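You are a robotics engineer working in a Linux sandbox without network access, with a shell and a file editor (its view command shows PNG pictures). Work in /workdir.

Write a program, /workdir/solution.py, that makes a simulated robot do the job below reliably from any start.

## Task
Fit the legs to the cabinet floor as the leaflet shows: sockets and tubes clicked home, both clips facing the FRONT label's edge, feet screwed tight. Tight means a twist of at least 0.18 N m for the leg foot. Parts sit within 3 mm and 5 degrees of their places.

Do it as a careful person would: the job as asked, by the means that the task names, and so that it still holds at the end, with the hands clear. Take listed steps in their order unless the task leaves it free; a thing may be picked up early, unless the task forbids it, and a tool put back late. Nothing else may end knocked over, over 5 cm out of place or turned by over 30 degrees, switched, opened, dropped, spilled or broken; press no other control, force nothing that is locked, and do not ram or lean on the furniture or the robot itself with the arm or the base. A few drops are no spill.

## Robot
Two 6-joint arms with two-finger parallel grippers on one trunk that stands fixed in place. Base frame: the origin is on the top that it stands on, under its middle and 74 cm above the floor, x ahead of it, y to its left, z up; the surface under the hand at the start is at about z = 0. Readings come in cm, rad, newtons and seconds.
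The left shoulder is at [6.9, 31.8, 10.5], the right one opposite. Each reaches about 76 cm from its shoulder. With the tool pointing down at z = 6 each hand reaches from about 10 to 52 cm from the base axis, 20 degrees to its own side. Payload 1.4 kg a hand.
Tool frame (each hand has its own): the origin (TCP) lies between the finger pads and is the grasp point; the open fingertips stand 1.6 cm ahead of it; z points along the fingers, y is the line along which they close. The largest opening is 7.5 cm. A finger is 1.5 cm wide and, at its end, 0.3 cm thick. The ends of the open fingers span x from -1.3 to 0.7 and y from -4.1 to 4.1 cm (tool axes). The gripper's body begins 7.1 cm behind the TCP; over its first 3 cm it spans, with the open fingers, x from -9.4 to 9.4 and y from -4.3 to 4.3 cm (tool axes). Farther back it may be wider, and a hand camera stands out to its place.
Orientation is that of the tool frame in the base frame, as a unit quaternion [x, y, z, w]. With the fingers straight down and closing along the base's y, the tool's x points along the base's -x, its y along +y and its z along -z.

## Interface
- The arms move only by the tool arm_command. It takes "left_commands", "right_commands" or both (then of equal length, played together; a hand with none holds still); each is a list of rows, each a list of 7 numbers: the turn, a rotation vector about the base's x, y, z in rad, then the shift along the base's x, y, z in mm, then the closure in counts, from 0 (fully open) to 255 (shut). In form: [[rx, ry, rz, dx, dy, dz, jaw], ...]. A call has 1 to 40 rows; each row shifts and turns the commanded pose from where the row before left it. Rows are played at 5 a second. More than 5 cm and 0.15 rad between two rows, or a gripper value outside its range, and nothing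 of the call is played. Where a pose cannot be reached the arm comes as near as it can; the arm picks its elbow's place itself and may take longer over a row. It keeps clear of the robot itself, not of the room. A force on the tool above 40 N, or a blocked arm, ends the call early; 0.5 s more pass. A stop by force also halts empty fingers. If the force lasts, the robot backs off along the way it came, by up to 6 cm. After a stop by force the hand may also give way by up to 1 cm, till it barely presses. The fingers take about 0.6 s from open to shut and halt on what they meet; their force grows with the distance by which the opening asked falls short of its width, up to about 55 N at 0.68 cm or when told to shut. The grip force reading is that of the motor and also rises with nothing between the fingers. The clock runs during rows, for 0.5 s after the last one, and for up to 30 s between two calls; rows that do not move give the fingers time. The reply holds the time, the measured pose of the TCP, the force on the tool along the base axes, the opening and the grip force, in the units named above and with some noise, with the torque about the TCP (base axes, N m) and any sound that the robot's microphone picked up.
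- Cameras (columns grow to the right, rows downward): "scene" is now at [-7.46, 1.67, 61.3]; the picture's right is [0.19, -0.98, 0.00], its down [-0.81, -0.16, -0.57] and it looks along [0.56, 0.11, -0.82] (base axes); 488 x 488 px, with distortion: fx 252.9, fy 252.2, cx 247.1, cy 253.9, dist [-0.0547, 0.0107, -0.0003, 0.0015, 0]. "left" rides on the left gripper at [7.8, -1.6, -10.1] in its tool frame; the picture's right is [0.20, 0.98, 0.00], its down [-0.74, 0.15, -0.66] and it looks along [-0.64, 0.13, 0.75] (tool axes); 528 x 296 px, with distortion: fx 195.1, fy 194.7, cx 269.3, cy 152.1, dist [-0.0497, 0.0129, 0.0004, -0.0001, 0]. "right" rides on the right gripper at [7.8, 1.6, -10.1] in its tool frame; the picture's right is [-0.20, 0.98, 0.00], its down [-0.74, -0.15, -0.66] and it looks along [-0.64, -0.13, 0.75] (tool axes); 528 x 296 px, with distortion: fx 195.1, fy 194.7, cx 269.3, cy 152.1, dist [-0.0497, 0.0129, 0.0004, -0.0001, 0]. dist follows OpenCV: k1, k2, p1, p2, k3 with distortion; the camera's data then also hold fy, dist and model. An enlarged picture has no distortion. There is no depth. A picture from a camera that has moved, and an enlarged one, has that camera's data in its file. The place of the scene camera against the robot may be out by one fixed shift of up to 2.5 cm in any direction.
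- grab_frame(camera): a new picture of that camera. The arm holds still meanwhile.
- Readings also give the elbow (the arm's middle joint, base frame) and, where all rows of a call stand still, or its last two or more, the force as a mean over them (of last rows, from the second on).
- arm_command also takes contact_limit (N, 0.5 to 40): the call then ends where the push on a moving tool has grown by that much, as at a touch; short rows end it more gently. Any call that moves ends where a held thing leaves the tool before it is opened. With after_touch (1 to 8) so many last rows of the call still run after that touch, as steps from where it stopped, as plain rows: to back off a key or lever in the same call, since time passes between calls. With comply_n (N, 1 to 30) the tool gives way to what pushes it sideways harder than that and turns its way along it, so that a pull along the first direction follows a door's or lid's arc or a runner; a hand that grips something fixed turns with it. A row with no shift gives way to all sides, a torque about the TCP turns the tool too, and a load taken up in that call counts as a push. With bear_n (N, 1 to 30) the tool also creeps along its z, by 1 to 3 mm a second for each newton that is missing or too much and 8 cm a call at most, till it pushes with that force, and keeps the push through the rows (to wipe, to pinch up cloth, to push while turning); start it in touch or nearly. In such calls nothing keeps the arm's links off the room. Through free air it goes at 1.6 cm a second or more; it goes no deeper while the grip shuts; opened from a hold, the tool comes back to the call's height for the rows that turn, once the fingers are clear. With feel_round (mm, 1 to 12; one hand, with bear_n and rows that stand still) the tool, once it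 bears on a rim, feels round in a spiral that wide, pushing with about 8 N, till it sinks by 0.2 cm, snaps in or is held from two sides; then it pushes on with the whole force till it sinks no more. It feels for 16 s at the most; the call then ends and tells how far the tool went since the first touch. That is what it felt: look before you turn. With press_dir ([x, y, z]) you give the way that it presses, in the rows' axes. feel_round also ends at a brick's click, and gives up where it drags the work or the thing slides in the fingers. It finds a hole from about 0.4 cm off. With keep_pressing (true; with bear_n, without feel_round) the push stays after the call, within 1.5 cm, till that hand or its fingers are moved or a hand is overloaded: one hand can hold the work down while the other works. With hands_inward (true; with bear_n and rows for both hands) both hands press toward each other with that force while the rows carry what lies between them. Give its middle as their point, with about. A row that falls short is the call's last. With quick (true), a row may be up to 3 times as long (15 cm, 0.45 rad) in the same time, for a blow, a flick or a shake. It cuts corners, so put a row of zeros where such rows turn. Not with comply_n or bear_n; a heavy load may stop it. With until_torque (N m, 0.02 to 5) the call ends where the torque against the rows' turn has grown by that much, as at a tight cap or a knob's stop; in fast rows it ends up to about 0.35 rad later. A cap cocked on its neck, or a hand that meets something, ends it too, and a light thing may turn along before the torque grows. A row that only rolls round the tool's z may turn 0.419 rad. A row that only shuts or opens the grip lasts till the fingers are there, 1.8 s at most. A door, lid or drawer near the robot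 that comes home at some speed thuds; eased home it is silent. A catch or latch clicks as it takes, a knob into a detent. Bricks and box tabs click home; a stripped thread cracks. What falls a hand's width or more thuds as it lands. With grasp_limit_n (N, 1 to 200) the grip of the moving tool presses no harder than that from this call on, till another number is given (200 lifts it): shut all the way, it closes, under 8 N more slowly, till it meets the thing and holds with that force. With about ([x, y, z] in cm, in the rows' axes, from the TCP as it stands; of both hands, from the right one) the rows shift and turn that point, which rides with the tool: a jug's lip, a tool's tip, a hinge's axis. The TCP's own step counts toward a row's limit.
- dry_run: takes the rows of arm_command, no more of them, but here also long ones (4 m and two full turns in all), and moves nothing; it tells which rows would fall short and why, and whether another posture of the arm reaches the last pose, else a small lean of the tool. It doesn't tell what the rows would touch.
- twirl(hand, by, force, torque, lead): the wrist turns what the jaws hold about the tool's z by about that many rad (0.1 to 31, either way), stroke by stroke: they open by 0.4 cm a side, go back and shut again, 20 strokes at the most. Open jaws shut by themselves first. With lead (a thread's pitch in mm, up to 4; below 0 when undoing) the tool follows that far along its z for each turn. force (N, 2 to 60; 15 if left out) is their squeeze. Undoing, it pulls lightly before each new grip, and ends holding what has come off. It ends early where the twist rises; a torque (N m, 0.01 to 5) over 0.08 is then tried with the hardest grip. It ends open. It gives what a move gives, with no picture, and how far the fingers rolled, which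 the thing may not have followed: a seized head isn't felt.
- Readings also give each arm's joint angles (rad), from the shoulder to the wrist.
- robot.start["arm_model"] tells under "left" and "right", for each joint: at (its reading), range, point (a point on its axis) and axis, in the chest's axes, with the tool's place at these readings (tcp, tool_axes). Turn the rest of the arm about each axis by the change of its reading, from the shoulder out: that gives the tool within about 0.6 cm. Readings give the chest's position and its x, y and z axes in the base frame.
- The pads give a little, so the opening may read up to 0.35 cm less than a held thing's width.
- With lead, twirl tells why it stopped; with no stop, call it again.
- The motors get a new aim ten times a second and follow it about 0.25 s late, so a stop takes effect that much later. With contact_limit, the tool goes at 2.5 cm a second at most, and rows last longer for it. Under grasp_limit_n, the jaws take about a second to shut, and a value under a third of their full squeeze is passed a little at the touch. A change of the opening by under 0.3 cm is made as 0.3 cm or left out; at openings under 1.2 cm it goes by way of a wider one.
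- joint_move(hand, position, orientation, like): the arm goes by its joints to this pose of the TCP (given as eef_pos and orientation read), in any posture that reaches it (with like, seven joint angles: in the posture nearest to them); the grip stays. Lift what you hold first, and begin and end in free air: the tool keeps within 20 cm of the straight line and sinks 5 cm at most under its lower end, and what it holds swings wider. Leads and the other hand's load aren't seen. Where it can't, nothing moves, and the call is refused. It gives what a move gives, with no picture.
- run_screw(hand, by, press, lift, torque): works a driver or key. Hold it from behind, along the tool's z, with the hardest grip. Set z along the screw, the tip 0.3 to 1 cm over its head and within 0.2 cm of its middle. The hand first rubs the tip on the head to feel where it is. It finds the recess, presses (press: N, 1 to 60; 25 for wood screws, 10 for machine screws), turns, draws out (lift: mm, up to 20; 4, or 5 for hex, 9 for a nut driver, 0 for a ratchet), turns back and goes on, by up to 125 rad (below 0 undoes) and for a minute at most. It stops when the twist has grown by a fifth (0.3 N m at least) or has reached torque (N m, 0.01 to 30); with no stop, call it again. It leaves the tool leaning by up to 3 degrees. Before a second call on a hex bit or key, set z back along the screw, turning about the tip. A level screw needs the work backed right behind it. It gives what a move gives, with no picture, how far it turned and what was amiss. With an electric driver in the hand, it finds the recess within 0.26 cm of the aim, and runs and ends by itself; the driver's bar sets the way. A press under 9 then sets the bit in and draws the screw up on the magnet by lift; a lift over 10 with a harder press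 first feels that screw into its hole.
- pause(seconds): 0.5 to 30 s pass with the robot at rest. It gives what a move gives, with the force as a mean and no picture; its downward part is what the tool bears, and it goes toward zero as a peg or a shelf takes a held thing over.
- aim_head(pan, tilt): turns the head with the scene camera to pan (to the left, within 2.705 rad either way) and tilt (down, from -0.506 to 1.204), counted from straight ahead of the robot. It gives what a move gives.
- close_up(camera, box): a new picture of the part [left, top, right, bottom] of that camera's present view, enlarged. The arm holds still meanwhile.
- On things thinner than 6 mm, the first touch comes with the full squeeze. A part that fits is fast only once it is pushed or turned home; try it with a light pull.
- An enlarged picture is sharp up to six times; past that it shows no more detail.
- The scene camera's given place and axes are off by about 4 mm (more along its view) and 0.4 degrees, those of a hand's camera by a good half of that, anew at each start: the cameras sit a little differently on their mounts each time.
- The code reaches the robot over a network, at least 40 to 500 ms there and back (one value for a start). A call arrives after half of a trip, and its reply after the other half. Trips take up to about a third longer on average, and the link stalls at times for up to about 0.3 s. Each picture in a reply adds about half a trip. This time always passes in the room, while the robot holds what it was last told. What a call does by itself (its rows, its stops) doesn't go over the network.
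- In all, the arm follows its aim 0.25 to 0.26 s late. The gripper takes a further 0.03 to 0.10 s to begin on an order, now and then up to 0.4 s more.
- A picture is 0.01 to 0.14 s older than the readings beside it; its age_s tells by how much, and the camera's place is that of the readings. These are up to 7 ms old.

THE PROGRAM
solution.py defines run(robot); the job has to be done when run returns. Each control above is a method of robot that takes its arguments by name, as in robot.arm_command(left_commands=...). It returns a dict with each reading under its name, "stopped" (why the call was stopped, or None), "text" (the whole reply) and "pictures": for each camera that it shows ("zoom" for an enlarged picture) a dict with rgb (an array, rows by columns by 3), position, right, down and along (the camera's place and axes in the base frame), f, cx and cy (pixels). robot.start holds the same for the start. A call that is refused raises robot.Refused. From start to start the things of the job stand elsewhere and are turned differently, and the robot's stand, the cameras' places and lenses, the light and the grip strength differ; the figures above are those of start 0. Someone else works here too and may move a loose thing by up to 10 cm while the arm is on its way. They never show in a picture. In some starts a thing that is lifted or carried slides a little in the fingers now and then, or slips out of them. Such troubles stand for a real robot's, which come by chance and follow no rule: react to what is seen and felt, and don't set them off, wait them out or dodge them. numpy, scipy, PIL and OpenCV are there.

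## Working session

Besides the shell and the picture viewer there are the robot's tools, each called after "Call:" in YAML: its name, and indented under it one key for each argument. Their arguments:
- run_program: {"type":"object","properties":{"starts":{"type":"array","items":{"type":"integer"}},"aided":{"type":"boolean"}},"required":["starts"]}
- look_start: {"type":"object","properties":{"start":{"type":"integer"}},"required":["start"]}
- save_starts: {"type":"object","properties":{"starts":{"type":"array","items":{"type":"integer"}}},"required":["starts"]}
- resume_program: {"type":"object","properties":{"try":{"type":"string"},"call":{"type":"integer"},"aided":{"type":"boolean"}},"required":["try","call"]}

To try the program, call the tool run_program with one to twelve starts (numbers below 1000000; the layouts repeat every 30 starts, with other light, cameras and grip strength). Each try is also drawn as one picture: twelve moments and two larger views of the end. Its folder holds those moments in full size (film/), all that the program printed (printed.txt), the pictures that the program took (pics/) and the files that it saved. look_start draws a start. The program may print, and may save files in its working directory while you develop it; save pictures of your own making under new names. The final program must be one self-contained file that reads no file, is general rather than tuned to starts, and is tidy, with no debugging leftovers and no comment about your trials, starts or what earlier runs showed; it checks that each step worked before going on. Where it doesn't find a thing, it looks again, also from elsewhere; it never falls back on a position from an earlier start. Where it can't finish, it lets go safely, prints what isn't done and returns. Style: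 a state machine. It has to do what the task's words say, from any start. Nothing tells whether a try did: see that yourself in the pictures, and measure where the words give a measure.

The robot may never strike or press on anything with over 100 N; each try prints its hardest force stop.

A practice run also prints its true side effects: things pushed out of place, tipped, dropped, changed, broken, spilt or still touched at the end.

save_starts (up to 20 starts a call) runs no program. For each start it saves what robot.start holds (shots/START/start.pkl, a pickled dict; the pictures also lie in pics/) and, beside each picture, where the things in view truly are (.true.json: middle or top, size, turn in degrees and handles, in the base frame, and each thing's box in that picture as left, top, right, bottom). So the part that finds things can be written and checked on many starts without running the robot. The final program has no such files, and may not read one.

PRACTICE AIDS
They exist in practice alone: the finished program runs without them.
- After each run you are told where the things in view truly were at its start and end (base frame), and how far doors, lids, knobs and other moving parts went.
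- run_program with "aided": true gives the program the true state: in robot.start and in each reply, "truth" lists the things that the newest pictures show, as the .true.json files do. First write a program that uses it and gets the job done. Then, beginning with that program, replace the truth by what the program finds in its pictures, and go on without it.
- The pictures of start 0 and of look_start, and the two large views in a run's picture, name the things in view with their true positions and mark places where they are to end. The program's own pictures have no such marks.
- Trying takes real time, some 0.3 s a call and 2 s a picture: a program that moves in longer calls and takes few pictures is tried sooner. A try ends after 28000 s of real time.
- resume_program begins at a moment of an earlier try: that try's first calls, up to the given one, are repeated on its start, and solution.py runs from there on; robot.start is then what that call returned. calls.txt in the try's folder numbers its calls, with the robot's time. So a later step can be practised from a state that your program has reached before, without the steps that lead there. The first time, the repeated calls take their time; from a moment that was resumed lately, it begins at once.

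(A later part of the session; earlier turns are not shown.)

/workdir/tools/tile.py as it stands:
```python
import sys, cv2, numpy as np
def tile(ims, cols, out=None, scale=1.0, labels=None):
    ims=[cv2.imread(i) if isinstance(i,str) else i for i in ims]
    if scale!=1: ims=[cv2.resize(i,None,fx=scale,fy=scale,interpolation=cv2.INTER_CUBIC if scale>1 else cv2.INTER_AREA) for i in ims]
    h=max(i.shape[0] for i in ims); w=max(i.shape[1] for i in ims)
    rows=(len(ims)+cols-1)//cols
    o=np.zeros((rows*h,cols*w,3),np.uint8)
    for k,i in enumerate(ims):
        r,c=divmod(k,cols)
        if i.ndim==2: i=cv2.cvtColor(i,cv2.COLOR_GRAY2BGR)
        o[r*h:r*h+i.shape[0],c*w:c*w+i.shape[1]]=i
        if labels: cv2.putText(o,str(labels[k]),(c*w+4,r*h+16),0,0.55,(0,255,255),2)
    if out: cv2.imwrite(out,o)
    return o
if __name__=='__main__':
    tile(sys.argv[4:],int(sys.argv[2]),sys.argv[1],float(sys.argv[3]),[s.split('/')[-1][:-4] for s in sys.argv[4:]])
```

```bash
cd /workdir && cat src/i_plan.py
```

```text
# ---------------------------------------------------------------- planning

POINTING_DOWN = np.diag([-1.0, 1, -1])
HOVER, PAD_MIDDLE = 5.0, -0.25
MARGINS = (0.0, -0.3, -0.7, -1.2)
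SPINS = np.radians(np.arange(0, 360, 15))
LEANS = np.radians([*range(-165, -50, 15), -52, -44, -36, -28, -20, -10, 0, 10, 20, 28, 36, 44, 52, *range(60, 181, 15)])
REGRIP_COST, SET_DOWN_COST, NO_WAY = 1.8, 3.0, 1e3
PRESS_FORCES = (20, 28, 35, 41, 45)
STAND_CHOICES = ((1, 10), (2, 10), (1, 80))


def tool_turn(heading, lean, roll=0.0):
    """The tool pointing down, but leaning toward a heading."""
    return turn_about(UP, heading) @ turn_about(LEFT, -np.asarray(lean)) @ turn_about(UP, roll) @ POINTING_DOWN


def finger_back(z):
    """How far a finger reaches along the tool's -x."""
    return np.interp(z, [-5.05, -4.05, -2.8, 1.55], [-9.5, -6.5, -4.7, -0.5])


def finger_points():
    """Points on the outside of one finger, each with the room that it needs."""
    points = []
    for z in (1.55, 0.5, -0.7, -2.0, -3.2, -4.3, -5.6):
        back, thickness = finger_back(z), min(2.7, 0.9 - 0.32 * z)
        for x in np.linspace(back, min(0.75, 2.1 - z), 2 + int(-back / 1.7)):
            points += [(x, y, z, 0.45 - 0.08 * z) for y in (0, thickness)]
    return np.array(points)


FINGER_POINTS = finger_points()
PAD_POINTS = np.array([(x, y, z) for x, y, z in grid(np.arange(0.75, -6, -0.3), [-1, 1], np.arange(1.65, -4, -0.3))
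                       if x > finger_back(z) - 0.1])
BODY_POINTS = np.vstack([grid(np.linspace(-9.4, 1, 5), np.linspace(-4.4, 4.4, 4), [-7.1], [1.1]),
                         grid([-9.4, -4.4, 1], [-4.4, 0, 4.4], [-10.1], [1.2]), grid([-4.4], [0], [-13, -17], [5.8]),
                         grid([1.5, 4.5], [0], [-12.0], [2.4])])
CAMERA_POINTS = np.array([[8.2, 1.4, -10.5, 2.8], [8.2, 1.9, -16.1, 5.4]])


def opening_for(width, margin=0.0):
    return np.minimum(FULL_OPENING, width + 2.5 + 0.9 * margin)


def hand_points(openings):
    """For each opening, the points of the hand in the tool's frame, each with the room that it needs."""
    finger = FINGER_POINTS + np.multiply.outer(np.asarray(openings) / 2, [0, 1, 0, 0])[:, None]
    return np.concatenate([finger, finger * [1, -1, 1, 1], np.tile(BODY_POINTS, (len(finger), 1, 1))], 1)


class Take(NamedTuple):
    """How an arm takes a part: the tool's pose in the part's frame, the width held, and the opening to come with."""
    arm: Arm
    tool: Pose
    width: float
    opening: float


class Grasps:
    """All ways to hold a kind of part: the tool's poses in the part's frame.
    Grasps of one family differ only by the part's symmetry."""

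    def __init__(self, kind):
        rows = np.array([(spin, lean, *grip, number * len(LEANS) + index) for number, grip in enumerate(kind.grips)
                         for index, lean in enumerate(LEANS) for spin in ([np.pi / 2, -np.pi / 2] if grip.aside else SPINS)])
        spin, lean, height, width, cost, aside, ahead, family = rows.T
        tools = Pose(tool_turn(spin, lean), np.c_[aside, 0 * aside, height]) @ Pose(None, -np.outer(ahead, UP) - PAD_MIDDLE * AHEAD)
        free = np.ones(len(rows), bool)
        for spare in (0.5, 1.2, 2.5):
            points = hand_points(width + spare)
            gaps = kind.shape.gap(tools(points[..., :3]).reshape(-1, 3)).reshape(len(rows), -1)
            free &= (gaps - np.minimum(points[..., 3] - 0.3, np.where(points[..., 2] > -7.05, 0.15, 1))).min(1) > 0
        for k in np.nonzero(free)[0]:
            free[k] = kind.shape.gap(tools[k](PAD_POINTS * [1, width[k] / 2 + 0.3, 1])).min() > 0.28
        self.tools, self.widths = tools[free], width[free]
        self.costs = (cost + 0.4 * np.sin(lean / 2) ** 2)[free]
        self.families = np.unique(family[free], return_inverse=True)[1] if kind.round else np.arange(free.sum())

    def take(self, arm, number, margin=0.0):
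        return Take(arm, self.tools[number], self.widths[number], opening_for(self.widths[number], margin))

    def by_family(self, costs):
        best = np.full(self.families.max() + 1, NO_WAY)
        np.minimum.at(best, self.families, costs)
        return best


grasps_of = cache(Grasps)


def gaps_to_own_arm(points, base, shoulder, elbow):
    """How far points are from where the robot refuses to go: the arm's foot, its column and its upper arm."""
    upper, offset = unit(elbow - shoulder), points - base * [1, 1, 0]
    along = np.clip(((points - shoulder) * upper).sum(-1), 0, UPPER_ARM)
    return np.min([np.linalg.norm(offset - np.clip(offset, [-2.5, -9.4, -np.inf], [2.5, 9.4, 4.8]), axis=-1) - 1.5,
                   np.linalg.norm(offset - np.clip(offset, 0, UP * 10.5), axis=-1) - 5.4,
                   np.linalg.norm(points - shoulder - along[..., None] * upper, axis=-1) - np.interp(along, [0, 4], [4.3, 3.0])], 0)


class Surroundings:
    """What one arm has to keep clear of: things, and the rest of the robot.
    A margin above 0 keeps it farther from the things; one below 0 lets it work in cramped places."""

    def __init__(self, arm, things=(), robot=(), floor=0.0, margin=0.0):
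        self.arm, self.floor, self.margin = arm, floor, margin
        self.margins = {body: -0.2 if body.shape in (BOARD, HOLDER) else margin for body in things}
        self.margins.update({body: min(margin, 0.0) for body in robot})

    def gaps(self, points, needs):
        """The room that is left round each point, up to a few cm."""
        gaps = np.minimum(points[:, 2] - self.floor + 0.2, WORK_AREA[1, 0] - points[:, 0]) - needs
        low, high = points.min(0), points.max(0)
        for body, margin in self.margins.items():
            middle, reach = body.middle, body.shape.radius + 3 + max(0, margin)
            if np.linalg.norm(middle - np.clip(middle, low, high)) < reach + 6:
                away = points - middle
                near = np.nonzero(np.einsum("ni,ni->n", away, away) < (reach + needs) ** 2)[0]
                kept = np.maximum(needs[near] + margin, -0.3 if body.shape is LEAFLET else 0.1)
                gaps[near] = np.minimum(gaps[near], body.gap(points[near]) - kept)
        return gaps

    def clearance(self, q, openings, load=()):
        """The least room that is left round the arm, for each set of joint angles."""
        joints, _, tools = self.arm.kin.chain(q)
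        base, shoulder, elbow, knuckle, wrist = (joints[:, k, None] for k in range(5))
        riders = np.vstack([CAMERA_POINTS * [1, np.sign(self.arm.mount.p[1]), 1, 1], *load])
        hand = np.concatenate([hand_points(np.broadcast_to(openings, len(q))), np.tile(riders, (len(q), 1, 1))], 1)
        points, needs = tools(hand[..., :3]), hand[..., 3]
        own = gaps_to_own_arm(points, base, shoulder, elbow) - needs + 0.8 * (self.margin < 0)
        shares = np.linspace(0, 1, 5)[:, None]
        links = np.concatenate([shoulder + shares[2:] * (elbow - shoulder), elbow + shares[1:] * (knuckle - elbow), wrist], 1)
        points, needs = np.concatenate([points, links], 1), np.c_[needs, np.full(links.shape[:2], 6.0)]
        gaps = self.gaps(points.reshape(-1, 3), needs.ravel()).reshape(needs.shape)
        reach_out = ((wrist - base)[:, 0, :2] * np.c_[np.cos(q[:, 0]), np.sin(q[:, 0])]).sum(1)
        return np.minimum(np.minimum(gaps.min(1), own.min(1)), reach_out - 6.5)

    def visit_costs(self, tools, widths, rise=HOVER):
        """How awkward it is to come straight down to each of the tool poses and to leave again, with the fingers open."""
        costs = np.full(len(tools.p), NO_WAY)
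        lean, slant = tilt_of(-tools.axis), np.abs(tools.R[:, 2, 1])
        at = np.nonzero((lean < 0.95) & (slant < 0.3))[0]
        levels = [self.arm.solve(tools.R[at], tools.p[at] + UP * height) for height in (0, rise / 2, rise)]
        room = np.min([level[1] for level in levels], 0)
        keep = room > 0.03
        at, room, angles = at[keep], room[keep], [level[0][keep] for level in levels]
        widths, clear = np.broadcast_to(widths, len(costs))[at], np.full(len(at), 9.0)
        for q in angles:
            free = clear >= 0
            if free.any():
                clear[free] = np.minimum(clear[free], self.clearance(q[free], opening_for(widths[free], self.margin)))
        cost = (0.9 * lean[at] ** 2 + 0.8 * np.maximum(0, 1 - room / 0.15) ** 2 + 0.9 * np.maximum(0, 1 - clear / 1.2) ** 2
                + 2 * slant[at] + 0.04 * angles[0][:, 5] ** 2)
        costs[at] = np.where(clear >= 0, cost, NO_WAY)
        return costs + self.arm.misgivings(tools)

    def lifted(self, q, height):
        """Joint angles that hold the tool so much higher, leaning outward as far as that takes."""
        try:
            return self.arm.angles_for(self.arm.kin.forward(q).shifted(UP * height), 1.2) if height else q
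        except Trouble:
            return q

    def route(self, goal, opening, load=()):
        """A quick way to the goal's joint angles that keeps well clear of everything."""
        start, heights = self.arm.angles, (0, 4, 9, 15)
        ups, downs = ([self.lifted(q, height) for height in heights] for q in (start, goal))
        tucked = [np.array([q[0], -0.1, 1.6, 1.3, 0, q[5]]) for q in (start, goal)]
        detours = [tucked, tucked[:1], tucked[1:], [np.mean(tucked, 0) + [0, 0.35, -0.35, 0, 0, 0]]]
        ways = [[start, up, down, goal] for up in ups for down in downs]
        ways += [[start, ups[k], *detour, downs[k], goal] for k in (0, 2) for detour in detours]
        paths = [self.arm.rows_through(way) for way in ways]
        samples = [np.vstack([path, (path + np.vstack([start, path[:-1]])) / 2]) for path in paths]
        least = min(0, *self.clearance(np.array([start, goal]), opening, load)) - 0.25
        best, best_cost = None, np.inf
        for path, sample in sorted(zip(paths, samples), key=lambda pair: len(pair[0])):
            if len(path) < best_cost:
                clear = self.clearance(sample, opening, load)
                cost = len(path) + 0.6 * (np.maximum(0, 2.5 - clear) ** 2).sum() + NO_WAY * (clear.min() < least)
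                if clear.min() > least - 0.4 and cost < best_cost:
                    best, best_cost = path, cost
        if best is None:
            raise Trouble(f"there is no free way for the {self.arm.side} arm")
        return best


def press_costs(arm, tools, spare=0.0):
    """How awkward it is to push down hard from each tool pose. The push must have a short lever on the weak wrist joints,
    and the aim that it takes must keep the hand off the arm's own base."""
    q = arm.solve(tools.R, tools.p)[0]
    joints, axes, _ = arm.kin.chain(q)
    levers = np.cross(axes, tools.p[:, None] - joints)[..., 2]
    strained = q - arm.offsets - levers * PRESS_FORCES[-1] / 100 / JOINT_STIFFNESS
    longest, clear = np.abs(levers[:, 3:]).max(1), Surroundings(arm, floor=-np.inf).clearance(strained, 4.0)
    able = (longest < 10.5 + 25 * spare) & (-tools.axis[:, 2] > math.cos(0.53 + spare)) & (clear > 0.5 - 25 * spare)
    return np.where(able, 0.008 * longest ** 2, NO_WAY)


class Planner:
    """Chooses arms, grasps and places where a part can be set down and taken anew."""

    def __init__(self, world, arms):
        self.world, self.arms = world, arms

    def around(self, arm, without=None, extra=(), **options):
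        other = next(other for other in self.arms.values() if other is not arm)
        parked = arm_base(other.kin, 1.5) + arm_links(other.kin, other.rest_angles, 3.0)
        parked.append(Body(PARKED_HAND, other.kin.forward(other.rest_angles)))
        robot = [*parked, arm_base(arm.kin)[0], *POLE, HEAD, TRUNK_AXIS]
        return Surroundings(arm, [*self.world.bodies(without), *extra], robot, **options)

    def take_costs(self, arm, part, without=None, margin=0.0):
        grasps, around = grasps_of(part.kind), self.around(arm, without or part, [part], margin=margin)
        return around.visit_costs(part.pose @ grasps.tools, grasps.widths) + grasps.costs

    def seat_costs(self, arm, seat, tools, widths, without=None):
        """The cost of putting a part into its seat for each of the tool's poses in the part's frame."""
        kind, pose = seat.kind, self.world.board @ seat.pose
        tools = pose @ tools
        costs = self.around(arm, without).visit_costs(tools, widths, max(HOVER, kind.depth + 2))
        at = np.nonzero(costs < NO_WAY)[0]
        if len(at):
            q, shut = arm.solve(tools.R[at], tools.p[at])[0], np.broadcast_to(widths, len(costs))[at]
            costs[at] += NO_WAY * (self.around(arm, without, margin=MARGINS[-1]).clearance(q, shut) < 0)
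            costs[at] += np.minimum(press_costs(arm, tools[at]), REGRIP_COST) * (kind in (SOCKET, TUBE))
        return costs

    def free_spots(self, part, size):
        """Places on the table or on the board with so much room round them, those between the arms first."""
        others = [body for body in self.world.bodies(part) if body.shape is not BOARD] + POLE
        others += [body for arm in self.arms.values() for body in arm_base(arm.kin)]
        spots = grid(np.arange(12, 50, 6.0), np.arange(-60, 61, 6.0), [0.0])
        on_board = self.world.board.inv()(spots)[:, :2]
        inset = (np.array([13, 20]) - np.abs(on_board)).min(1)
        off_holes = np.linalg.norm(on_board[:, None] - HOLES[:, :2], axis=2).min(1)
        spots[:, 2] = BOARD_TOP * (inset > 0)
        free = ((inset > size + 1) & (off_holes > size + 3) | (inset < -size - 3)) & (np.abs(on_board[:, 1]) < 42)
        free &= np.linalg.norm(spots, axis=1) > 18
        free &= np.min([body.gap(spots + UP * height) for body in others for height in (0.5, 3)], 0) > size + 3
        return spots[free][np.argsort(np.linalg.norm(spots[free] - [26, 0, 0], axis=1))]

    def stands(self, part, posture, count):
        """Free places for the part in one posture."""
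        if part.kind.has_yaw(posture):
            spots = self.free_spots(part, part.shape.radius)[:count]
            return [upright(spot, yaw) @ posture for spot in spots for yaw in np.arange(0, 6.2, np.pi / 6)]
        return [upright(spot) @ posture for spot in self.free_spots(part, 3.0)[:3 * count]]

    def family_costs(self, kind, costs_of):
        return np.concatenate([grasps_of(kind).by_family(costs_of(arm)) for arm in self.arms.values()])

    def direct_costs(self, seat, without=None):
        grasps = grasps_of(seat.kind)
        return self.family_costs(seat.kind, lambda arm: self.seat_costs(arm, seat, grasps.tools, grasps.widths, without))

    def stand_values(self, part, seat, postures, count, margin=0.0):
        """Stands for the part, the cost of each grasp family there, and the cost of all that is left to do from there."""
        stands = [pose for posture in part.kind.postures[:postures] for pose in self.stands(part, posture, count)]
        costs = np.array([self.family_costs(part.kind, lambda arm: self.take_costs(arm, Part(part.kind, pose), part, margin))
                          for pose in stands]).reshape(len(stands), -1)
        onward = self.direct_costs(seat, part)
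        for _ in range(3):
            values = SET_DOWN_COST + (costs + onward).min(1, initial=NO_WAY)
            onward = np.minimum(onward, (costs + values[:, None]).min(0, initial=NO_WAY))
        return stands, costs, values

    def choose_part(self, seat):
        """The part for this seat, so that as many parts as can be go straight into their seats."""
        kind = seat.kind
        parts = [part for part in self.world.parts if part.kind is kind]
        seats = [seat] + [s for s in self.world.seats if s.kind is kind and s.state == "empty" and s is not seat]
        take = np.array([self.family_costs(kind, lambda arm: self.take_costs(arm, part)) for part in parts])
        put = np.array([self.direct_costs(s) for s in seats])
        costs = np.minimum((take[:, None] + put).min(2), SET_DOWN_COST + 2 + np.minimum(take.min(1), 2)[:, None])
        costs[:, 0] += take.min(1) * (take.min(1) >= NO_WAY) - 10
        rows, columns = linear_sum_assignment(costs)
        return parts[rows[columns == 0][0]] if 0 in columns else parts[0]

    def plan_pick(self, part, seat, aside=False):
        """How to take the part for a seat, and where to set it down first, if that is needed or asked for; or None."""
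        return next(filter(None, (self.plan_pick_with(margin, part, seat, aside) for margin in MARGINS)), None)

    def plan_pick_with(self, margin, part, seat, aside):
        grasps = grasps_of(part.kind)
        take = {arm: self.take_costs(arm, part, margin=margin) + NO_WAY * (arm.misgivings(part.pose @ grasps.tools) > 1.8 - 3 * margin)
                for arm in self.arms.values()}
        first = self.family_costs(part.kind, take.get)
        total, stand = first + self.direct_costs(seat, part) + NO_WAY * aside, None
        for choice in STAND_CHOICES:
            good_enough = SET_DOWN_COST + 1.5 + first.min() if choice is STAND_CHOICES[0] else NO_WAY
            if first.min() < NO_WAY and total.min() > good_enough:
                stands, costs, values = self.stand_values(part, seat, *choice, margin)
                by_way = first + costs + values[:, None]
                if by_way.min(initial=NO_WAY) < total.min():
                    best = np.argmin(by_way.min(1))
                    total, stand = by_way[best], stands[best]
        if total.min() >= NO_WAY:
            return None
        number, family = divmod(np.argmin(total), len(total) // 2)
        arm = list(self.arms.values())[number]
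        return grasps.take(arm, np.argmin(take[arm] + NO_WAY * (grasps.families != family)), margin), stand

    def plan_clearing(self, blocked):
        """A part that lies in the way of another, its seat, and the plan to set it aside; or None."""
        neighbours = [part for part in self.world.parts if part is not blocked and blocked.gap(part.corners).min() < 6]
        for part in sorted(neighbours, key=lambda part: blocked.gap(part.corners).min()):
            seat = next(seat for seat in self.world.seats if seat.kind is part.kind and seat.state == "empty")
            plan = self.plan_pick(part, seat, aside=True)
            if plan:
                return part, seat, plan
        return None

    def plan_shift(self, part):
        """For a part that no chain of proper grasps brings to its seat: how to take it, if need be with the fingers
        round it any way, and the tool's pose to let it go in a free place, as upright as can be; or two Nones."""
        grasps = grasps_of(part.kind)
        heading, lean, roll, rise = grid(SPINS, np.radians([0, 15, 28, 38, 46, 52]), SPINS[::2], [0, 0.6, 1.2, 1.8]).T
        any_way = part.pose.inv() @ Pose(tool_turn(heading, lean, roll), part.corners.mean(0) + np.outer(rise, UP))
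        tools = Pose(np.concatenate([grasps.tools.R, any_way.R]), np.concatenate([grasps.tools.p, any_way.p]))
        widths = np.r_[grasps.widths, np.full(len(rise), FULL_OPENING)]
        unfit = np.r_[grasps.costs, 3 + rise] + 3 * np.abs(tools.R[:, 2, 1]) + 6 * np.maximum(tilt_of(-tools.axis) - 0.7, 0)
        for margin in MARGINS:
            costs = {arm: self.around(arm, part, [part], margin=margin).visit_costs(part.pose @ tools, widths) + unfit
                     for arm in self.arms.values()}
            arm = min(costs, key=lambda arm: costs[arm].min())
            best = np.argmin(costs[arm])
            goal = self.plan_release(arm, part, tools[best].inv(), widths[best]) if costs[arm][best] < NO_WAY else None
            if goal:
                return Take(arm, tools[best], widths[best], opening_for(widths[best], margin)), goal
        return None, None

    def plan_release(self, arm, part, hold, width):
        turns = tool_turn(*grid(SPINS, np.radians(np.arange(0, 53, 4)), [0, np.pi]).T)
        held, options = Pose(turns) @ hold, []
        under = np.c_[held(part.shape.middle[None])[:, 0, :2], held(part.shape.corners)[..., 2].min(1) - 0.2]
        for spot in self.free_spots(part, 6.0)[:24]:
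            tools = Pose(turns, spot - under)
            costs = self.around(arm, part).visit_costs(tools, width) + 6 * np.maximum(tilt_of(held.axis) - 0.15, 0)
            options.append((costs.min() + 0.25 * spot[2], tools[np.argmin(costs)]))
        cost, tool = min(options, key=lambda option: option[0], default=(NO_WAY, None))
        return tool if cost < NO_WAY else None

    def plan_put(self, arm, part, hold, width, seat=None, stand=None):
        """The best pose of the tool to put the held part into its seat or on the stand, or None."""
        tools = upright(np.zeros(3), SPINS if part.kind.round else np.zeros(1)) @ hold.inv()
        if seat:
            pose, costs = self.world.board @ seat.pose, self.seat_costs(arm, seat, tools, width)
        else:
            by_margin = [self.around(arm, margin=margin).visit_costs(stand @ tools, width) - 2 * margin for margin in MARGINS]
            pose, costs = stand, np.min(by_margin, 0)
        tools = pose @ tools
        costs += 0.05 * np.abs(arm.solve(tools.R, tools.p)[0][:, 5] - arm.angles[5])
        return tools[np.argmin(costs)] if costs.min() < NO_WAY else None

    def plan_set_down(self, arm, part, hold, width, seat):
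        """The tool's pose and the stand, to set a held part down where the rest is easiest; or two Nones."""
        for choice in STAND_CHOICES:
            stands, _, values = self.stand_values(part, seat, *choice)
            for k in np.argsort(values):
                tool = self.plan_put(arm, part, hold, width, stand=stands[k]) if values[k] < NO_WAY else None
                if tool:
                    return tool, stands[k]
        return None, None

    def plan_regrip(self, seat, pose):
        """How to take a part anew where it sits, to push or turn it home."""
        grasps, options = grasps_of(seat.kind), []
        for arm in self.arms.values():
            costs = self.take_costs(arm, Part(seat.kind, pose), seat) + self.seat_costs(arm, seat, grasps.tools, grasps.widths, seat)
            if seat.kind is not CLIP:
                costs += NO_WAY * (press_costs(arm, pose @ grasps.tools) >= NO_WAY)
            options.append((costs.min(), arm, np.argmin(costs)))
        cost, arm, number = min(options, key=lambda option: option[0])
        if cost >= NO_WAY:
            raise Trouble(f"no hand can get at {seat}")
        return grasps.take(arm, number)

    def plan_strokes(self, seat):
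        """The arm and the lean of its tool, and the headings between which it can turn a foot farthest."""
        grip, options, step = FOOT.grips[0], [], math.radians(6)
        headings, centre = np.arange(0, 6.2, step), (self.world.board @ seat.home)(UP * (grip.height + FOOT.loose / 2))
        for arm in self.arms.values():
            around = self.around(arm, seat)
            for lean in np.radians([0, 6, 12, 18, 24, 30]):
                tools = Pose(tool_turn(headings, lean), centre)
                free = (around.visit_costs(tools, grip.width, 1.0) < NO_WAY) & (arm.solve(tools.R, tools.p)[1] > 0.06)
                runs = [np.argmin(np.append(np.roll(free, -k), False)) for k in range(len(free))]
                sweep = min(max(runs) - 1, 42) * step
                merit = sweep * (1 - lean) * 0.7 ** arm.misgivings(tools).max()
                options.append((merit, arm, lean, headings[np.argmax(runs)], sweep))
        _, arm, lean, first, sweep = max(options, key=lambda option: option[0])
        if sweep < 0.3:
            raise Trouble(f"no hand can turn {seat}")
        return arm, lean, first + sweep, first

    def calibration_tour(self, arm, around, count=6):
        """Postures, as unlike as can be, in which the hand's camera sees most of the board."""
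        q, cameras = outlooks(arm)
        seen = in_sight(cameras, self.world.board(grid([-11, -4, 4, 11], np.linspace(-18, 18, 6), [0])), 45).mean(1)
        q = q[seen > min(0.7, 0.8 * seen.max())]
        q = q[around.clearance(q, FULL_OPENING) > 0.5]
        if len(q) < count:
            raise Trouble(f"the {arm.side} hand cannot look at the cabinet floor")
        scaled, chosen = q * [2, 2, 2, 1, 1, 0.6], [np.argmin(np.abs(q - np.median(q, 0)).sum(1))]
        while len(chosen) < count:
            chosen.append(np.argmax(np.linalg.norm(scaled[:, None] - scaled[chosen], axis=2).min(1)))
        return q[chosen[:1] + sorted(chosen[1:], key=lambda k: q[k, 5])]

    def next_outlook(self, unseen, busy_arm):
        """The arm and the posture from which a hand's camera sees most of what has not been seen."""
        options = []
        for arm in self.arms.values():
            q, cameras = outlooks(arm)
            gains = in_sight(cameras, unseen.spots, 36) @ unseen.weights * (1.0 if arm is busy_arm else 0.8)
            best = np.argsort(-gains)[:150]
            for k in best[self.around(arm, floor=10.0).clearance(q[best], FULL_OPENING) > 0.5][:40]:
                screens = arm_base(arm.kin) + arm_links(arm.kin, q[k])[:1]
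                options.append((unseen.weights @ unseen.seen_from(cameras.p[k], screens, cameras[k]) * (1.0 if arm is busy_arm else 0.8), arm, q[k]))
        if not options:
            raise Trouble("no hand can look further")
        return max(options, key=lambda option: option[0])[1:]


class Unseen:
    """Spots on the table, each weighted by how likely it is that a part there has been overlooked."""

    def __init__(self, world):
        self.world = world
        spots = grid(np.arange(-2, 64, 4.0), world.board.p[1] + np.arange(-60, 56, 4.0), [3.0])
        self.spots = spots[Body(LEAFLET, world.leaflet).gap(spots) > 1]
        self.weights = np.ones(len(self.spots))

    def seen_from(self, eye, screens, camera=None):
        """Which spots, with the room for a part round them, are in full view."""
        around = (self.spots[:, None] + grid([-2, 2], [-2, 2], [0])).reshape(-1, 3)
        seen = unhidden(eye, around, self.world.bodies() + list(screens)).reshape(-1, 4).all(1)
        return seen & in_sight(camera, self.spots, 36) if camera else seen

    def strike(self, eye, screens, camera=None):
        self.weights[self.seen_from(eye, screens, camera)] *= 0.04
        if camera:
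            self.weights[in_sight(camera, self.spots, 36)] *= 0.6
        for body in screens + self.world.bodies():
            self.weights[body.gap(self.spots) < 0.5] = 0


def outlooks(arm):
    """Joint angles from which the hand's camera looks down on the table, and the camera's poses there."""
    heading, radius, height, lean, roll = grid(np.arange(-1.8, 1.81, 0.2), [15, 21, 27, 33, 39], [17, 23], [-0.3, 0, 0.3, 0.6],
                                               np.arange(-1.8, 1.81, 0.6)).T
    tools = Pose(tool_turn(heading, lean, roll), np.c_[radius * np.cos(heading), radius * np.sin(heading), height] + arm.kin.base * [1, 1, 0])
    q, room = arm.solve(tools.R, tools.p)
    usable = (room > 0.12) & (arm.misgivings(tools) < 0.1)
    return q[usable], tools[usable] @ arm.mount


def in_sight(cameras, points, farthest):
    """For each camera pose, which of the points lie well inside its picture and beside the fingers."""
    x, y, z = np.moveaxis(cameras.inv()(points), -1, 0)
    return (np.abs(x) < 1.1 * z) & (np.abs(y) < 0.65 * z) & ((y < 0.1 * z) | (np.abs(x) > 0.7 * z)) & (z < farthest)
```

```bash
cd /workdir && cat tools/dev.py; cat tools/lib.py; cat tools/sum.py
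```

```text
# ================= development wrapper (not part of the final program)
import pickle, time, builtins, os, io, traceback
np.set_printoptions(precision=2, suppress=True, linewidth=200)
_logf = open('log.txt', 'w', buffering=1)
def print(*a, **k): builtins.print(*a, file=_logf, **k)
_G = globals(); _N = [0]; _J = [None]; _STATE = ['']
def _t(): return _J[0].link.readings['t'] if _J[0] else 0
def _names():
    d = {id(v): k for k, v in _G.items() if isinstance(v, (type, Kind, Shape)) and not k.startswith('_') and getattr(v, '__module__', None) == Pose.__module__}
    d.update({id(k.shape): n + '.shape' for n, k in _G.items() if isinstance(k, Kind) and not n.startswith('_')}); return d
class _P(pickle.Pickler):
    def persistent_id(s, o): return 'robot' if o is s.robot else s.names.get(id(o))
class _U(pickle.Unpickler):
    def persistent_load(s, n): return s.robot if n == 'robot' else eval(n, _G)
def _dump(obj, name):
    with open(name, 'wb') as f:
        p = _P(f); p.robot = _J[0].link.robot; p.names = _names(); p.dispatch_table = {View: lambda v: (object.__new__, (View,), {k: x for k, x in v.__dict__.items() if k in ('rgb', 'size', 'told', 'pose', 'focal', 'centre', 'dist')})} if False else {}
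        p.dump(obj)
View.__getstate__ = lambda v: {k: x for k, x in v.__dict__.items() if k in ('rgb', 'size', 'told', 'pose', 'focal', 'centre', 'dist')}
_T = []; _B = [None]
def _truth(job):
    for t in _T:
        if 'cabinet' in t['name']: _B[0] = upright([*t['centre'][:2], 2], math.radians(t['yaw'] + 90))
    if not _B[0] or not job.hold: return ''
    part = job.arm.pose @ job.hold; c = part(job.part.shape.middle)
    ts = [t for t in _T if job.part.kind.name in t['name']]
    if not ts: return ''
    t = min(ts, key=lambda t: np.linalg.norm(t['centre'] - c)); home = (_B[0] @ job.seat.home)(job.part.shape.middle)
    return 'true off %s thought %s yaw %s' % ((10 * (t['centre'] - home)).round(0), (10 * (c - (job.goal @ job.hold)(job.part.shape.middle))).round(1), t['yaw'])
_call = Link.call
def _c(self, control, **kw):
    _N[0] += 1; r = _call(self, control, **kw)
    if r.get('truth') and control in ('grab_frame', 'close_up'): _T[:] = r['truth']
    if control not in ('grab_frame', 'close_up'):
        extra = [l for l in r['text'].split('\n') if l and not l.startswith(('left_', 'right_', 'chest', 'head pan', 't:', 'right joints', 'left joints', 'taken', 'stops so far'))]
        if extra or r['stopped']: print('      ~', _N[0], r['t'], control, r['stopped'], ' | '.join(extra)[:260])
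    return r
Link.call = _c
def _fs(f): return 'm%.2f n%d %s' % (f.match, f.count, (f.state * [10, 10, 10, 57.3, 57.3, 57.3]).round(1))
_FITS = []
_refine = Fit.refine
def _r(self, *a, **k):
    if self not in _FITS: _FITS.append(self)
    del _FITS[:-12]
    return _refine(self, *a, **k)
Fit.refine = _r
_K = [0]
def _shot(f, tag):
    _K[0] += 1; ims = []
    for v in f.views:
        im = (255 * (v.rgb[..., ::-1] / 255.) ** 0.7).astype(np.uint8); p, d = seen_edges(v, [b.moved(f.motion) for b in f.bodies], f.screens, 4)
        for u in np.round(v.project(p)).astype(int): im[u[1], u[0]] = (0, 0, 255)
        ims.append(im)
    if SAVE: _dump((f.views, [b.moved(f.motion) for b in f.bodies], f.screens), 'f%03d_%s.pkl' % (_K[0], tag))
    cv2.imwrite('f%03d_%s.png' % (_K[0], tag), np.hstack(ims)); return 'f%03d' % _K[0]
def _wrap(cls, name):
    fn = getattr(cls, name)
    def w(self, *a, **k):
        _FITS.clear(); fits = _FITS
        try: return fn(self, *a, **k)
        finally:
            if fits:
                g = [f for f in fits if f.slack.max() < 1e-4]; fits = [f for f in fits if f not in g]
                f = max(fits, key=lambda f: f.match); print('    ', name, _fs(f), '(%d)' % len(fits), _shot(f, name), *['o%.2f/%d' % (x.match, x.count) for x in g])
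    setattr(cls, name, w)
for _n in ('part', 'held', 'site', 'seated'): _wrap(Eyes, _n)
_wrap(Calibration, 'add')
def _after(cls, name, say):
    fn = getattr(cls, name)
    def w(self, *a, **k):
        r = fn(self, *a, **k); print('    ', name, say(self, r, *a)); return r
    setattr(cls, name, w)
def _ft(a): return 'F%s M%s w%s' % (a.read('ft_force'), a.read('moment'), a.width)
def _err(a, P): return np.r_[(a.pose.p - P.p) * 10, np.degrees(rotvec(a.pose.R @ P.R.T))].round(1)
_after(Arm, 'exert', lambda a, r, q, *x: '%s %s %s' % (x, _err(a, a.kin.forward(q)), _ft(a)))
_after(Arm, 'bear', lambda a, r, path, *x: '%s %s %s' % (x, _err(a, a.kin.forward(path[-1])), _ft(a)))
_after(Arm, 'settle', lambda a, r, g, *x: _err(a, g))
_after(Job, 'enter', lambda j, r, g: '%s %s %s' % (r, _err(j.arm, g), _ft(j.arm)))
_follow = Arm.follow; _dragf = open('drag.txt', 'w', buffering=1)
def _f(a, path, opening=None, **k):
    before = a.angles; _follow(a, path, opening, **k); e = np.vstack([before, path])[-4:]
    if a.aim is None: return print('      ~ resync after follow', len(path), _N[0], (a.angles - path[-1]).round(3))
    builtins.print(int(a.side == 'left'), len(path), int(a.jaw > 250), *np.r_[a.angles, e[-1] - e[0], a.angles - before, a.aim - a.motor_angles, a.angles - path[-1]].round(4), file=_dragf)
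Arm.follow = _f
_after(Arm, 'grip', lambda a, r, *x: _ft(a))
def _tilt(P): return round(math.degrees(math.acos(np.clip(-P.axis[2], -1, 1))))
def _state(name):
    fn = getattr(Job, name)
    def w(self):
        _J[0] = self; c0 = time.process_time()
        if name not in ('choose',): _dump((name, self), ('stock%04d.pkl' if name == 'take_stock' else 's%04d.pkl') % _N[0])
        info = ''
        if name == 'pick': info = '%s %s at %s tilt %d grasp %d w%.1f tool %d stand %s' % (self.take.arm.side, self.seat, self.part.middle.round(1), 180 - _tilt(self.part.pose), _tilt(self.take.tool), self.take.width, _tilt(self.part.pose @ self.take.tool), self.stand and self.stand.p)
        if name == 'insert': info = _truth(self)
        if name in ('screw', 'regrip'): info = str(self.seat)
        if name != 'choose': print('[%d] t=%.0f %s %s' % (_N[0], _t(), name.upper(), info))
        r = fn(self)
        if name in ('take_stock', 'search'):
            w_ = self.world; print('     board', w_.board.p, round(w_.board.yaw, 3), 'leaflet', w_.leaflet.p, 'holder', w_.holder and w_.holder.p)
            print('     ', [(p.kind.name, *p.middle[:2].round(1).tolist(), 180 - _tilt(p.pose), round(float(p.score), 2)) for p in w_.parts], 'cpu %.1f' % (time.process_time() - c0))
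        if name == 'take_stock': self.wides = self.tiles = None
        if name in ('recover', 'put_back') and _T: print('      truth', [(t['name'].split()[-1], *np.round(t['centre'], 1).tolist(), t.get('tilt')) for t in _T if 'holder' not in t['name']])
        if name == 'calibrate':
            for a in self.arms.values(): print('     ', a.side, np.degrees(a.offsets), a.mount_error.p)
            print('      head', self.eyes.head_shift, 'rms', np.sqrt(np.mean(self.calibration.residuals(self.calibration.state)[39:] ** 2)).round(2))
        if STOP and STOP(self, name): return None
        return r
    w.__name__ = name; setattr(Job, name, w)
for _n in 'survey calibrate take_stock search choose shift pick carry set_down put_back align insert regrip press set_clip screw inspect recover give_up'.split(): _state(_n)
RESUME = STOP = AS = SAVE = None
def run(robot):
    try:
        if RESUME:
            u = _U(open('/workdir/runs/' + RESUME, 'rb')); u.robot = robot; name, job = u.load(); _J[0] = job; _N[0] = int(RESUME[-8:-4])
            job.link.readings.update(robot.start); job.__dict__ = {'origin': None, 'carries': 0, **job.__dict__}; job.run(getattr(job, AS or name))
        else:
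            job = Job(robot); job.run(job.survey)
        print('END t=%.0f setbacks %d cpu %.0f' % (_t(), job.setbacks, time.process_time()))
        builtins.print('t=%.0f setbacks %d fast %d' % (_t(), job.setbacks, sum(s.state == 'fast' for s in job.world.seats)))
    except Exception:
        print(traceback.format_exc()); builtins.print(traceback.format_exc()[-400:])

# fault injection for practice: DROP = {'socket': [n-th carries...]} opens the jaws on the way
DROP = {}; _CARRIES = {}; _rng = np.random.default_rng(); _travel = Job.travel
def _tr(job, arm, q, opening=None):
    if job.hold is not None:
        k = job.part.kind.name; _CARRIES[k] = _CARRIES.get(k, 0) + 1
        if _CARRIES[k] in DROP.get(k, ()):
            path = job.around(arm).route(q, arm.width, job.load()); n = max(2, int(len(path) * _rng.uniform(0.0, 0.8)))
            aims = arm.aims_along(path[:n + 3]); arm.play(aims, [255] * n + [0] * (len(aims) - n)); arm.set_opening(7.5, rows=3)
            print('   DROPPED', k, n, len(path), arm.pose.p); arm.aim = None
            raise Trouble('injected drop')
    return _travel(job, arm, q, opening)
Job.travel = _tr
import glob,os
_src=''.join(open(f).read() for f in sorted(glob.glob('/workdir/src/[a-y]_*.py')))
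open('/tmp/libsrc.py','w').write(_src)
exec(compile(_src,'/tmp/libsrc.py','exec'))
import pickle,json,sys,time
np.set_printoptions(precision=3,suppress=True,linewidth=170)
from tile import tile
def readpose(e,h): return Pose(Rotation.from_quat(e['read'][h+'_orientation']).as_matrix(),e['read'][h+'_eef_pos'])
def draw(view,bodies,screens=(),scale=1,gamma=0.7,col=(0,0,255),gap=4,im=None):
    if im is None:
        im=(255*(view.rgb[...,::-1]/255.)**gamma).astype(np.uint8)
        im=cv2.resize(im,None,fx=scale,fy=scale,interpolation=cv2.INTER_CUBIC)
    if bodies:
        p,d=seen_edges(view,bodies,screens,gap)
        for u in (view.project(p)+.5)*scale-.5: im[int(round(u[1])),int(round(u[0]))]=col; im[int(round(u[1])),int(round(u[0]))+1]=col if scale>1 else im[int(round(u[1])),int(round(u[0]))+1]
    return im
def kins():
    d=pickle.load(open('/workdir/shots/1/start.pkl','rb'))
    return {h:Kinematics(d['arm_model'][h],[0,0,10.5]) for h in HANDS}
def perr(A,B):
    "A relative to B in world axes: mm, deg"
    return np.r_[(A.p-B.p)*10,np.degrees(rotvec(A.R@B.R.T))]
_G=globals()
class _U(pickle.Unpickler):
    def find_class(s,m,n): return _G[n] if n in _G and not m.startswith(('numpy','builtins')) else super().find_class(m,n)
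    def persistent_load(s,n): return None if n=='robot' else eval(n,_G)
def unp(pattern):
    return _U(open(sorted(glob.glob('/workdir/runs/'+pattern))[0],'rb')).load()
def crop(view,bodies,screens=(),size=700,r=None,dots=True,gamma=0.6):
    b=bodies[0]; c=view.project(b.middle); r=r or b.shape.radius*view.scale_at(b.middle)*1.05; k=size/2/r
    M=np.array([[k,0,size/2-k*c[0]],[0,k,size/2-k*c[1]]])
    im=cv2.warpAffine((255*(view.rgb[...,::-1]/255.)**gamma).astype(np.uint8),M,(size,size),flags=cv2.INTER_CUBIC)
    if dots:
        p,d=seen_edges(view,bodies,screens,5)
        for u in view.project(p)@M[:,:2].T+M[:,2]: cv2.circle(im,(int(round(u[0])),int(round(u[1]))),1,(0,0,255),-1)
    return im
"sum.py RUNPREFIX... [-cN]: setbacks with context"
import sys,glob,re
c=int(next((a[2:] for a in sys.argv if a.startswith('-c')),2))
for a in sys.argv[1:]:
  if a.startswith('-'): continue
  for run in sorted(glob.glob('/workdir/runs/'+a+'*')):
    try: L=[l.rstrip() for l in open(run+'/log.txt')]
    except FileNotFoundError: continue
    n=lambda w: sum(bool(re.match(r'\[\d+\] t=\d+ '+w,l)) for l in L)
    print('==',run.split('/')[-1],' '.join('%s %d'%(w.lower(),n(w)) for w in 'SURVEY SEARCH PICK SET_DOWN REGRIP SCREW PUT_BACK'.split() if n(w)),'miss',sum('enter False' in l for l in L),'|',' '.join(x[:150] for x in L[-2:] if not x.startswith(' ')))
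    k=0
    for i,l in enumerate(L):
        if k>=8: break
        if l.startswith(('Setback','Traceback')) or ('~' in l and not re.search('None (heard: snap|stops so)|torque grew',l)):
            k+=1; st=next((x for x in L[i::-1] if x.startswith('[')),'')
            if l.startswith('Setback'):
                print('  ',st[:130])
                for x in L[max(0,i-c):i]:
                    if not x.startswith('['): print('     ',x.strip()[:150])
            print('    >',l.strip()[:170])
```

```bash
cd /workdir && grep -n -i "clip\|seated" runs/047_start45/log.txt | cut -c1-220 | tail -50; ls runs/047_start45 | grep png | tr '\n' ' ' | tail -c 900
```

```text
26:      [('clip', 42.2, 9.6, 0, 0.84), ('clip', 47.7, 23.4, 0, 0.81), ('foot', 9.4, -44.4, 0, 0.76), ('tube', 32.0, -46.2, 0, 0.75), ('tube', 23.0, -47.3, 84, 0.73), ('tube', 38.4, -46.3, 0, 0.71), ('tube', 46.6, -50.7,
111:      truth [('floor', 32.0, -19.0, 1.1, 0), ('clip', 41.9, 10.6, 0.9, 0), ('clip', 47.1, 24.6, 0.9, 0), ('tube', 24.2, 11.6, 2.1, 84), ('foot', 52.6, -57.4, 2.3, 0), ('socket', 40.0, -4.5, 3.0, 0), ('tube', 33.0, -4
115:      [('clip', 42.2, 9.6, 0, 0.84), ('clip', 47.8, 23.4, 0, 0.8), ('foot', 9.4, -44.4, 0, 0.76), ('tube', 32.9, -5.7, 84, 0.75), ('tube', 31.9, -46.2, 0, 0.75), ('tube', 46.6, -50.7, 0, 0.71), ('tube', 38.4, -46.3, 
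160:      truth [('floor', 32.0, -19.0, 1.1, 0), ('clip', 41.9, 10.6, 0.9, 0), ('clip', 47.1, 24.6, 0.9, 0), ('socket', 40.0, -33.5, 3.0, 0), ('tube', 33.0, -4.8, 4.1, 84), ('foot', 52.6, -57.4, 2.3, 0), ('socket', 40.0,
164:      [('clip', 42.2, 9.6, 0, 0.84), ('clip', 47.7, 23.4, 0, 0.81), ('foot', 9.4, -44.4, 0, 0.77), ('tube', 32.9, -5.7, 84, 0.74), ('tube', 30.4, -34.7, 84, 0.7), ('foot', 51.5, -58.3, 0, 0.64), ('foot', 25.7, -71.7,
180:     seated m0.80 n309 [ 0.3 -0.   2.5  0.   0.4 -0. ] (3) f050
206:     seated m0.78 n307 [ 0.1 -0.2  2.3  0.2  0.2 -0. ] (3) f057
215:[366] t=610 PICK left the front left clip at [47.7 23.4  0.9] tilt 0 grasp 10 w4.4 tool 10 stand None
227:[387] t=649 SET_CLIP 
231:     seated m0.85 n338 [ 0.5 -0.2  0.8  0.   0.1 -0.4] (5) f062
232:[394] t=656 PICK right the front right clip at [42.2  9.6  0.9] tilt 0 grasp 28 w4.4 tool 28 stand None
244:[414] t=696 SET_CLIP 
248:     seated m0.78 n350 [ 0.5 -0.4 -0.3 -0.   0.1 -0.1] (5) f067
264:     seated m0.79 n365 [-0.1 -0.1  8.9 -0.3 -0.1 -0. ] (3) f072
291:     seated m0.78 n355 [ 0.2 -0.   0.1 -0.1  0.2 -0. ] (3) f074
309:     seated m0.76 n370 [-0.4 -0.   9.3 -0.1 -0.5 -0. ] (3) f081
327:     seated m0.75 n354 [-0.3  0.1  0.4 -0.  -0.2  0. ] (3) f083
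345:     seated m0.71 n369 [-0.4 -0.1  8.5 -0.  -0.3  0. ] (3) f090
363:     seated m0.75 n355 [ 0.1  0.   0.2 -0.1  0.1  0. ] (3) f092
379:     seated m0.72 n367 [-0.  -0.   8.8 -0.1 -0.   0. ] (3) f097
397:     seated m0.75 n354 [-0.5 -0.1 -0.2  0.1 -0.1  0. ] (3) f099
399:     seated m0.76 n388 [-0.4  0.  -0.4  0.1 -0.2  0. ] (3) f100
400:     seated m0.76 n394 [ 0.1  0.2 -0.4 -0.  -0.1 -0.3] (5) f101
401:     seated m0.76 n392 [-0.5 -0.  -0.8  0.1 -0.3 -0. ] (3) f102
402:     seated m0.71 n389 [-0.1  0.1  0.   0.1  0.2  0. ] (3) f103
403:     seated m0.78 n413 [-0.4 -0.3  0.3  0.2  0.   4.5] (5) f104
404:     seated m0.74 n391 [-0.2  0.2 -0.3  0.  -0.   0. ] (3) f105
 f045_part.png f046_part.png f047_held.png f048_site.png f049_site.png f050_seated.png f051_part.png f052_held.png f053_site.png f054_held.png f055_site.png f056_site.png f057_seated.png f058_part.png f059_held.png f060_site.png f061_site.png f062_seated.png f063_part.png f064_held.png f065_site.png f066_site.png f067_seated.png f068_part.png f069_held.png f070_site.png f071_site.png f072_seated.png f073_site.png f074_seated.png f075_part.png f076_held.png f077_site.png f078_held.png f079_site.png f080_site.png f081_seated.png f082_site.png f083_seated.png f084_part.png f085_held.png f086_site.png f087_held.png f088_site.png f089_site.png f090_seated.png f091_site.png f092_seated.png f093_part.png f094_held.png f095_site.png f096_site.png f097_seated.png f098_site.png f099_seated.png f100_seated.png f101_seated.png f102_seated.png f103_seated.png f104_seated.png f105_seated.png film.png 
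```

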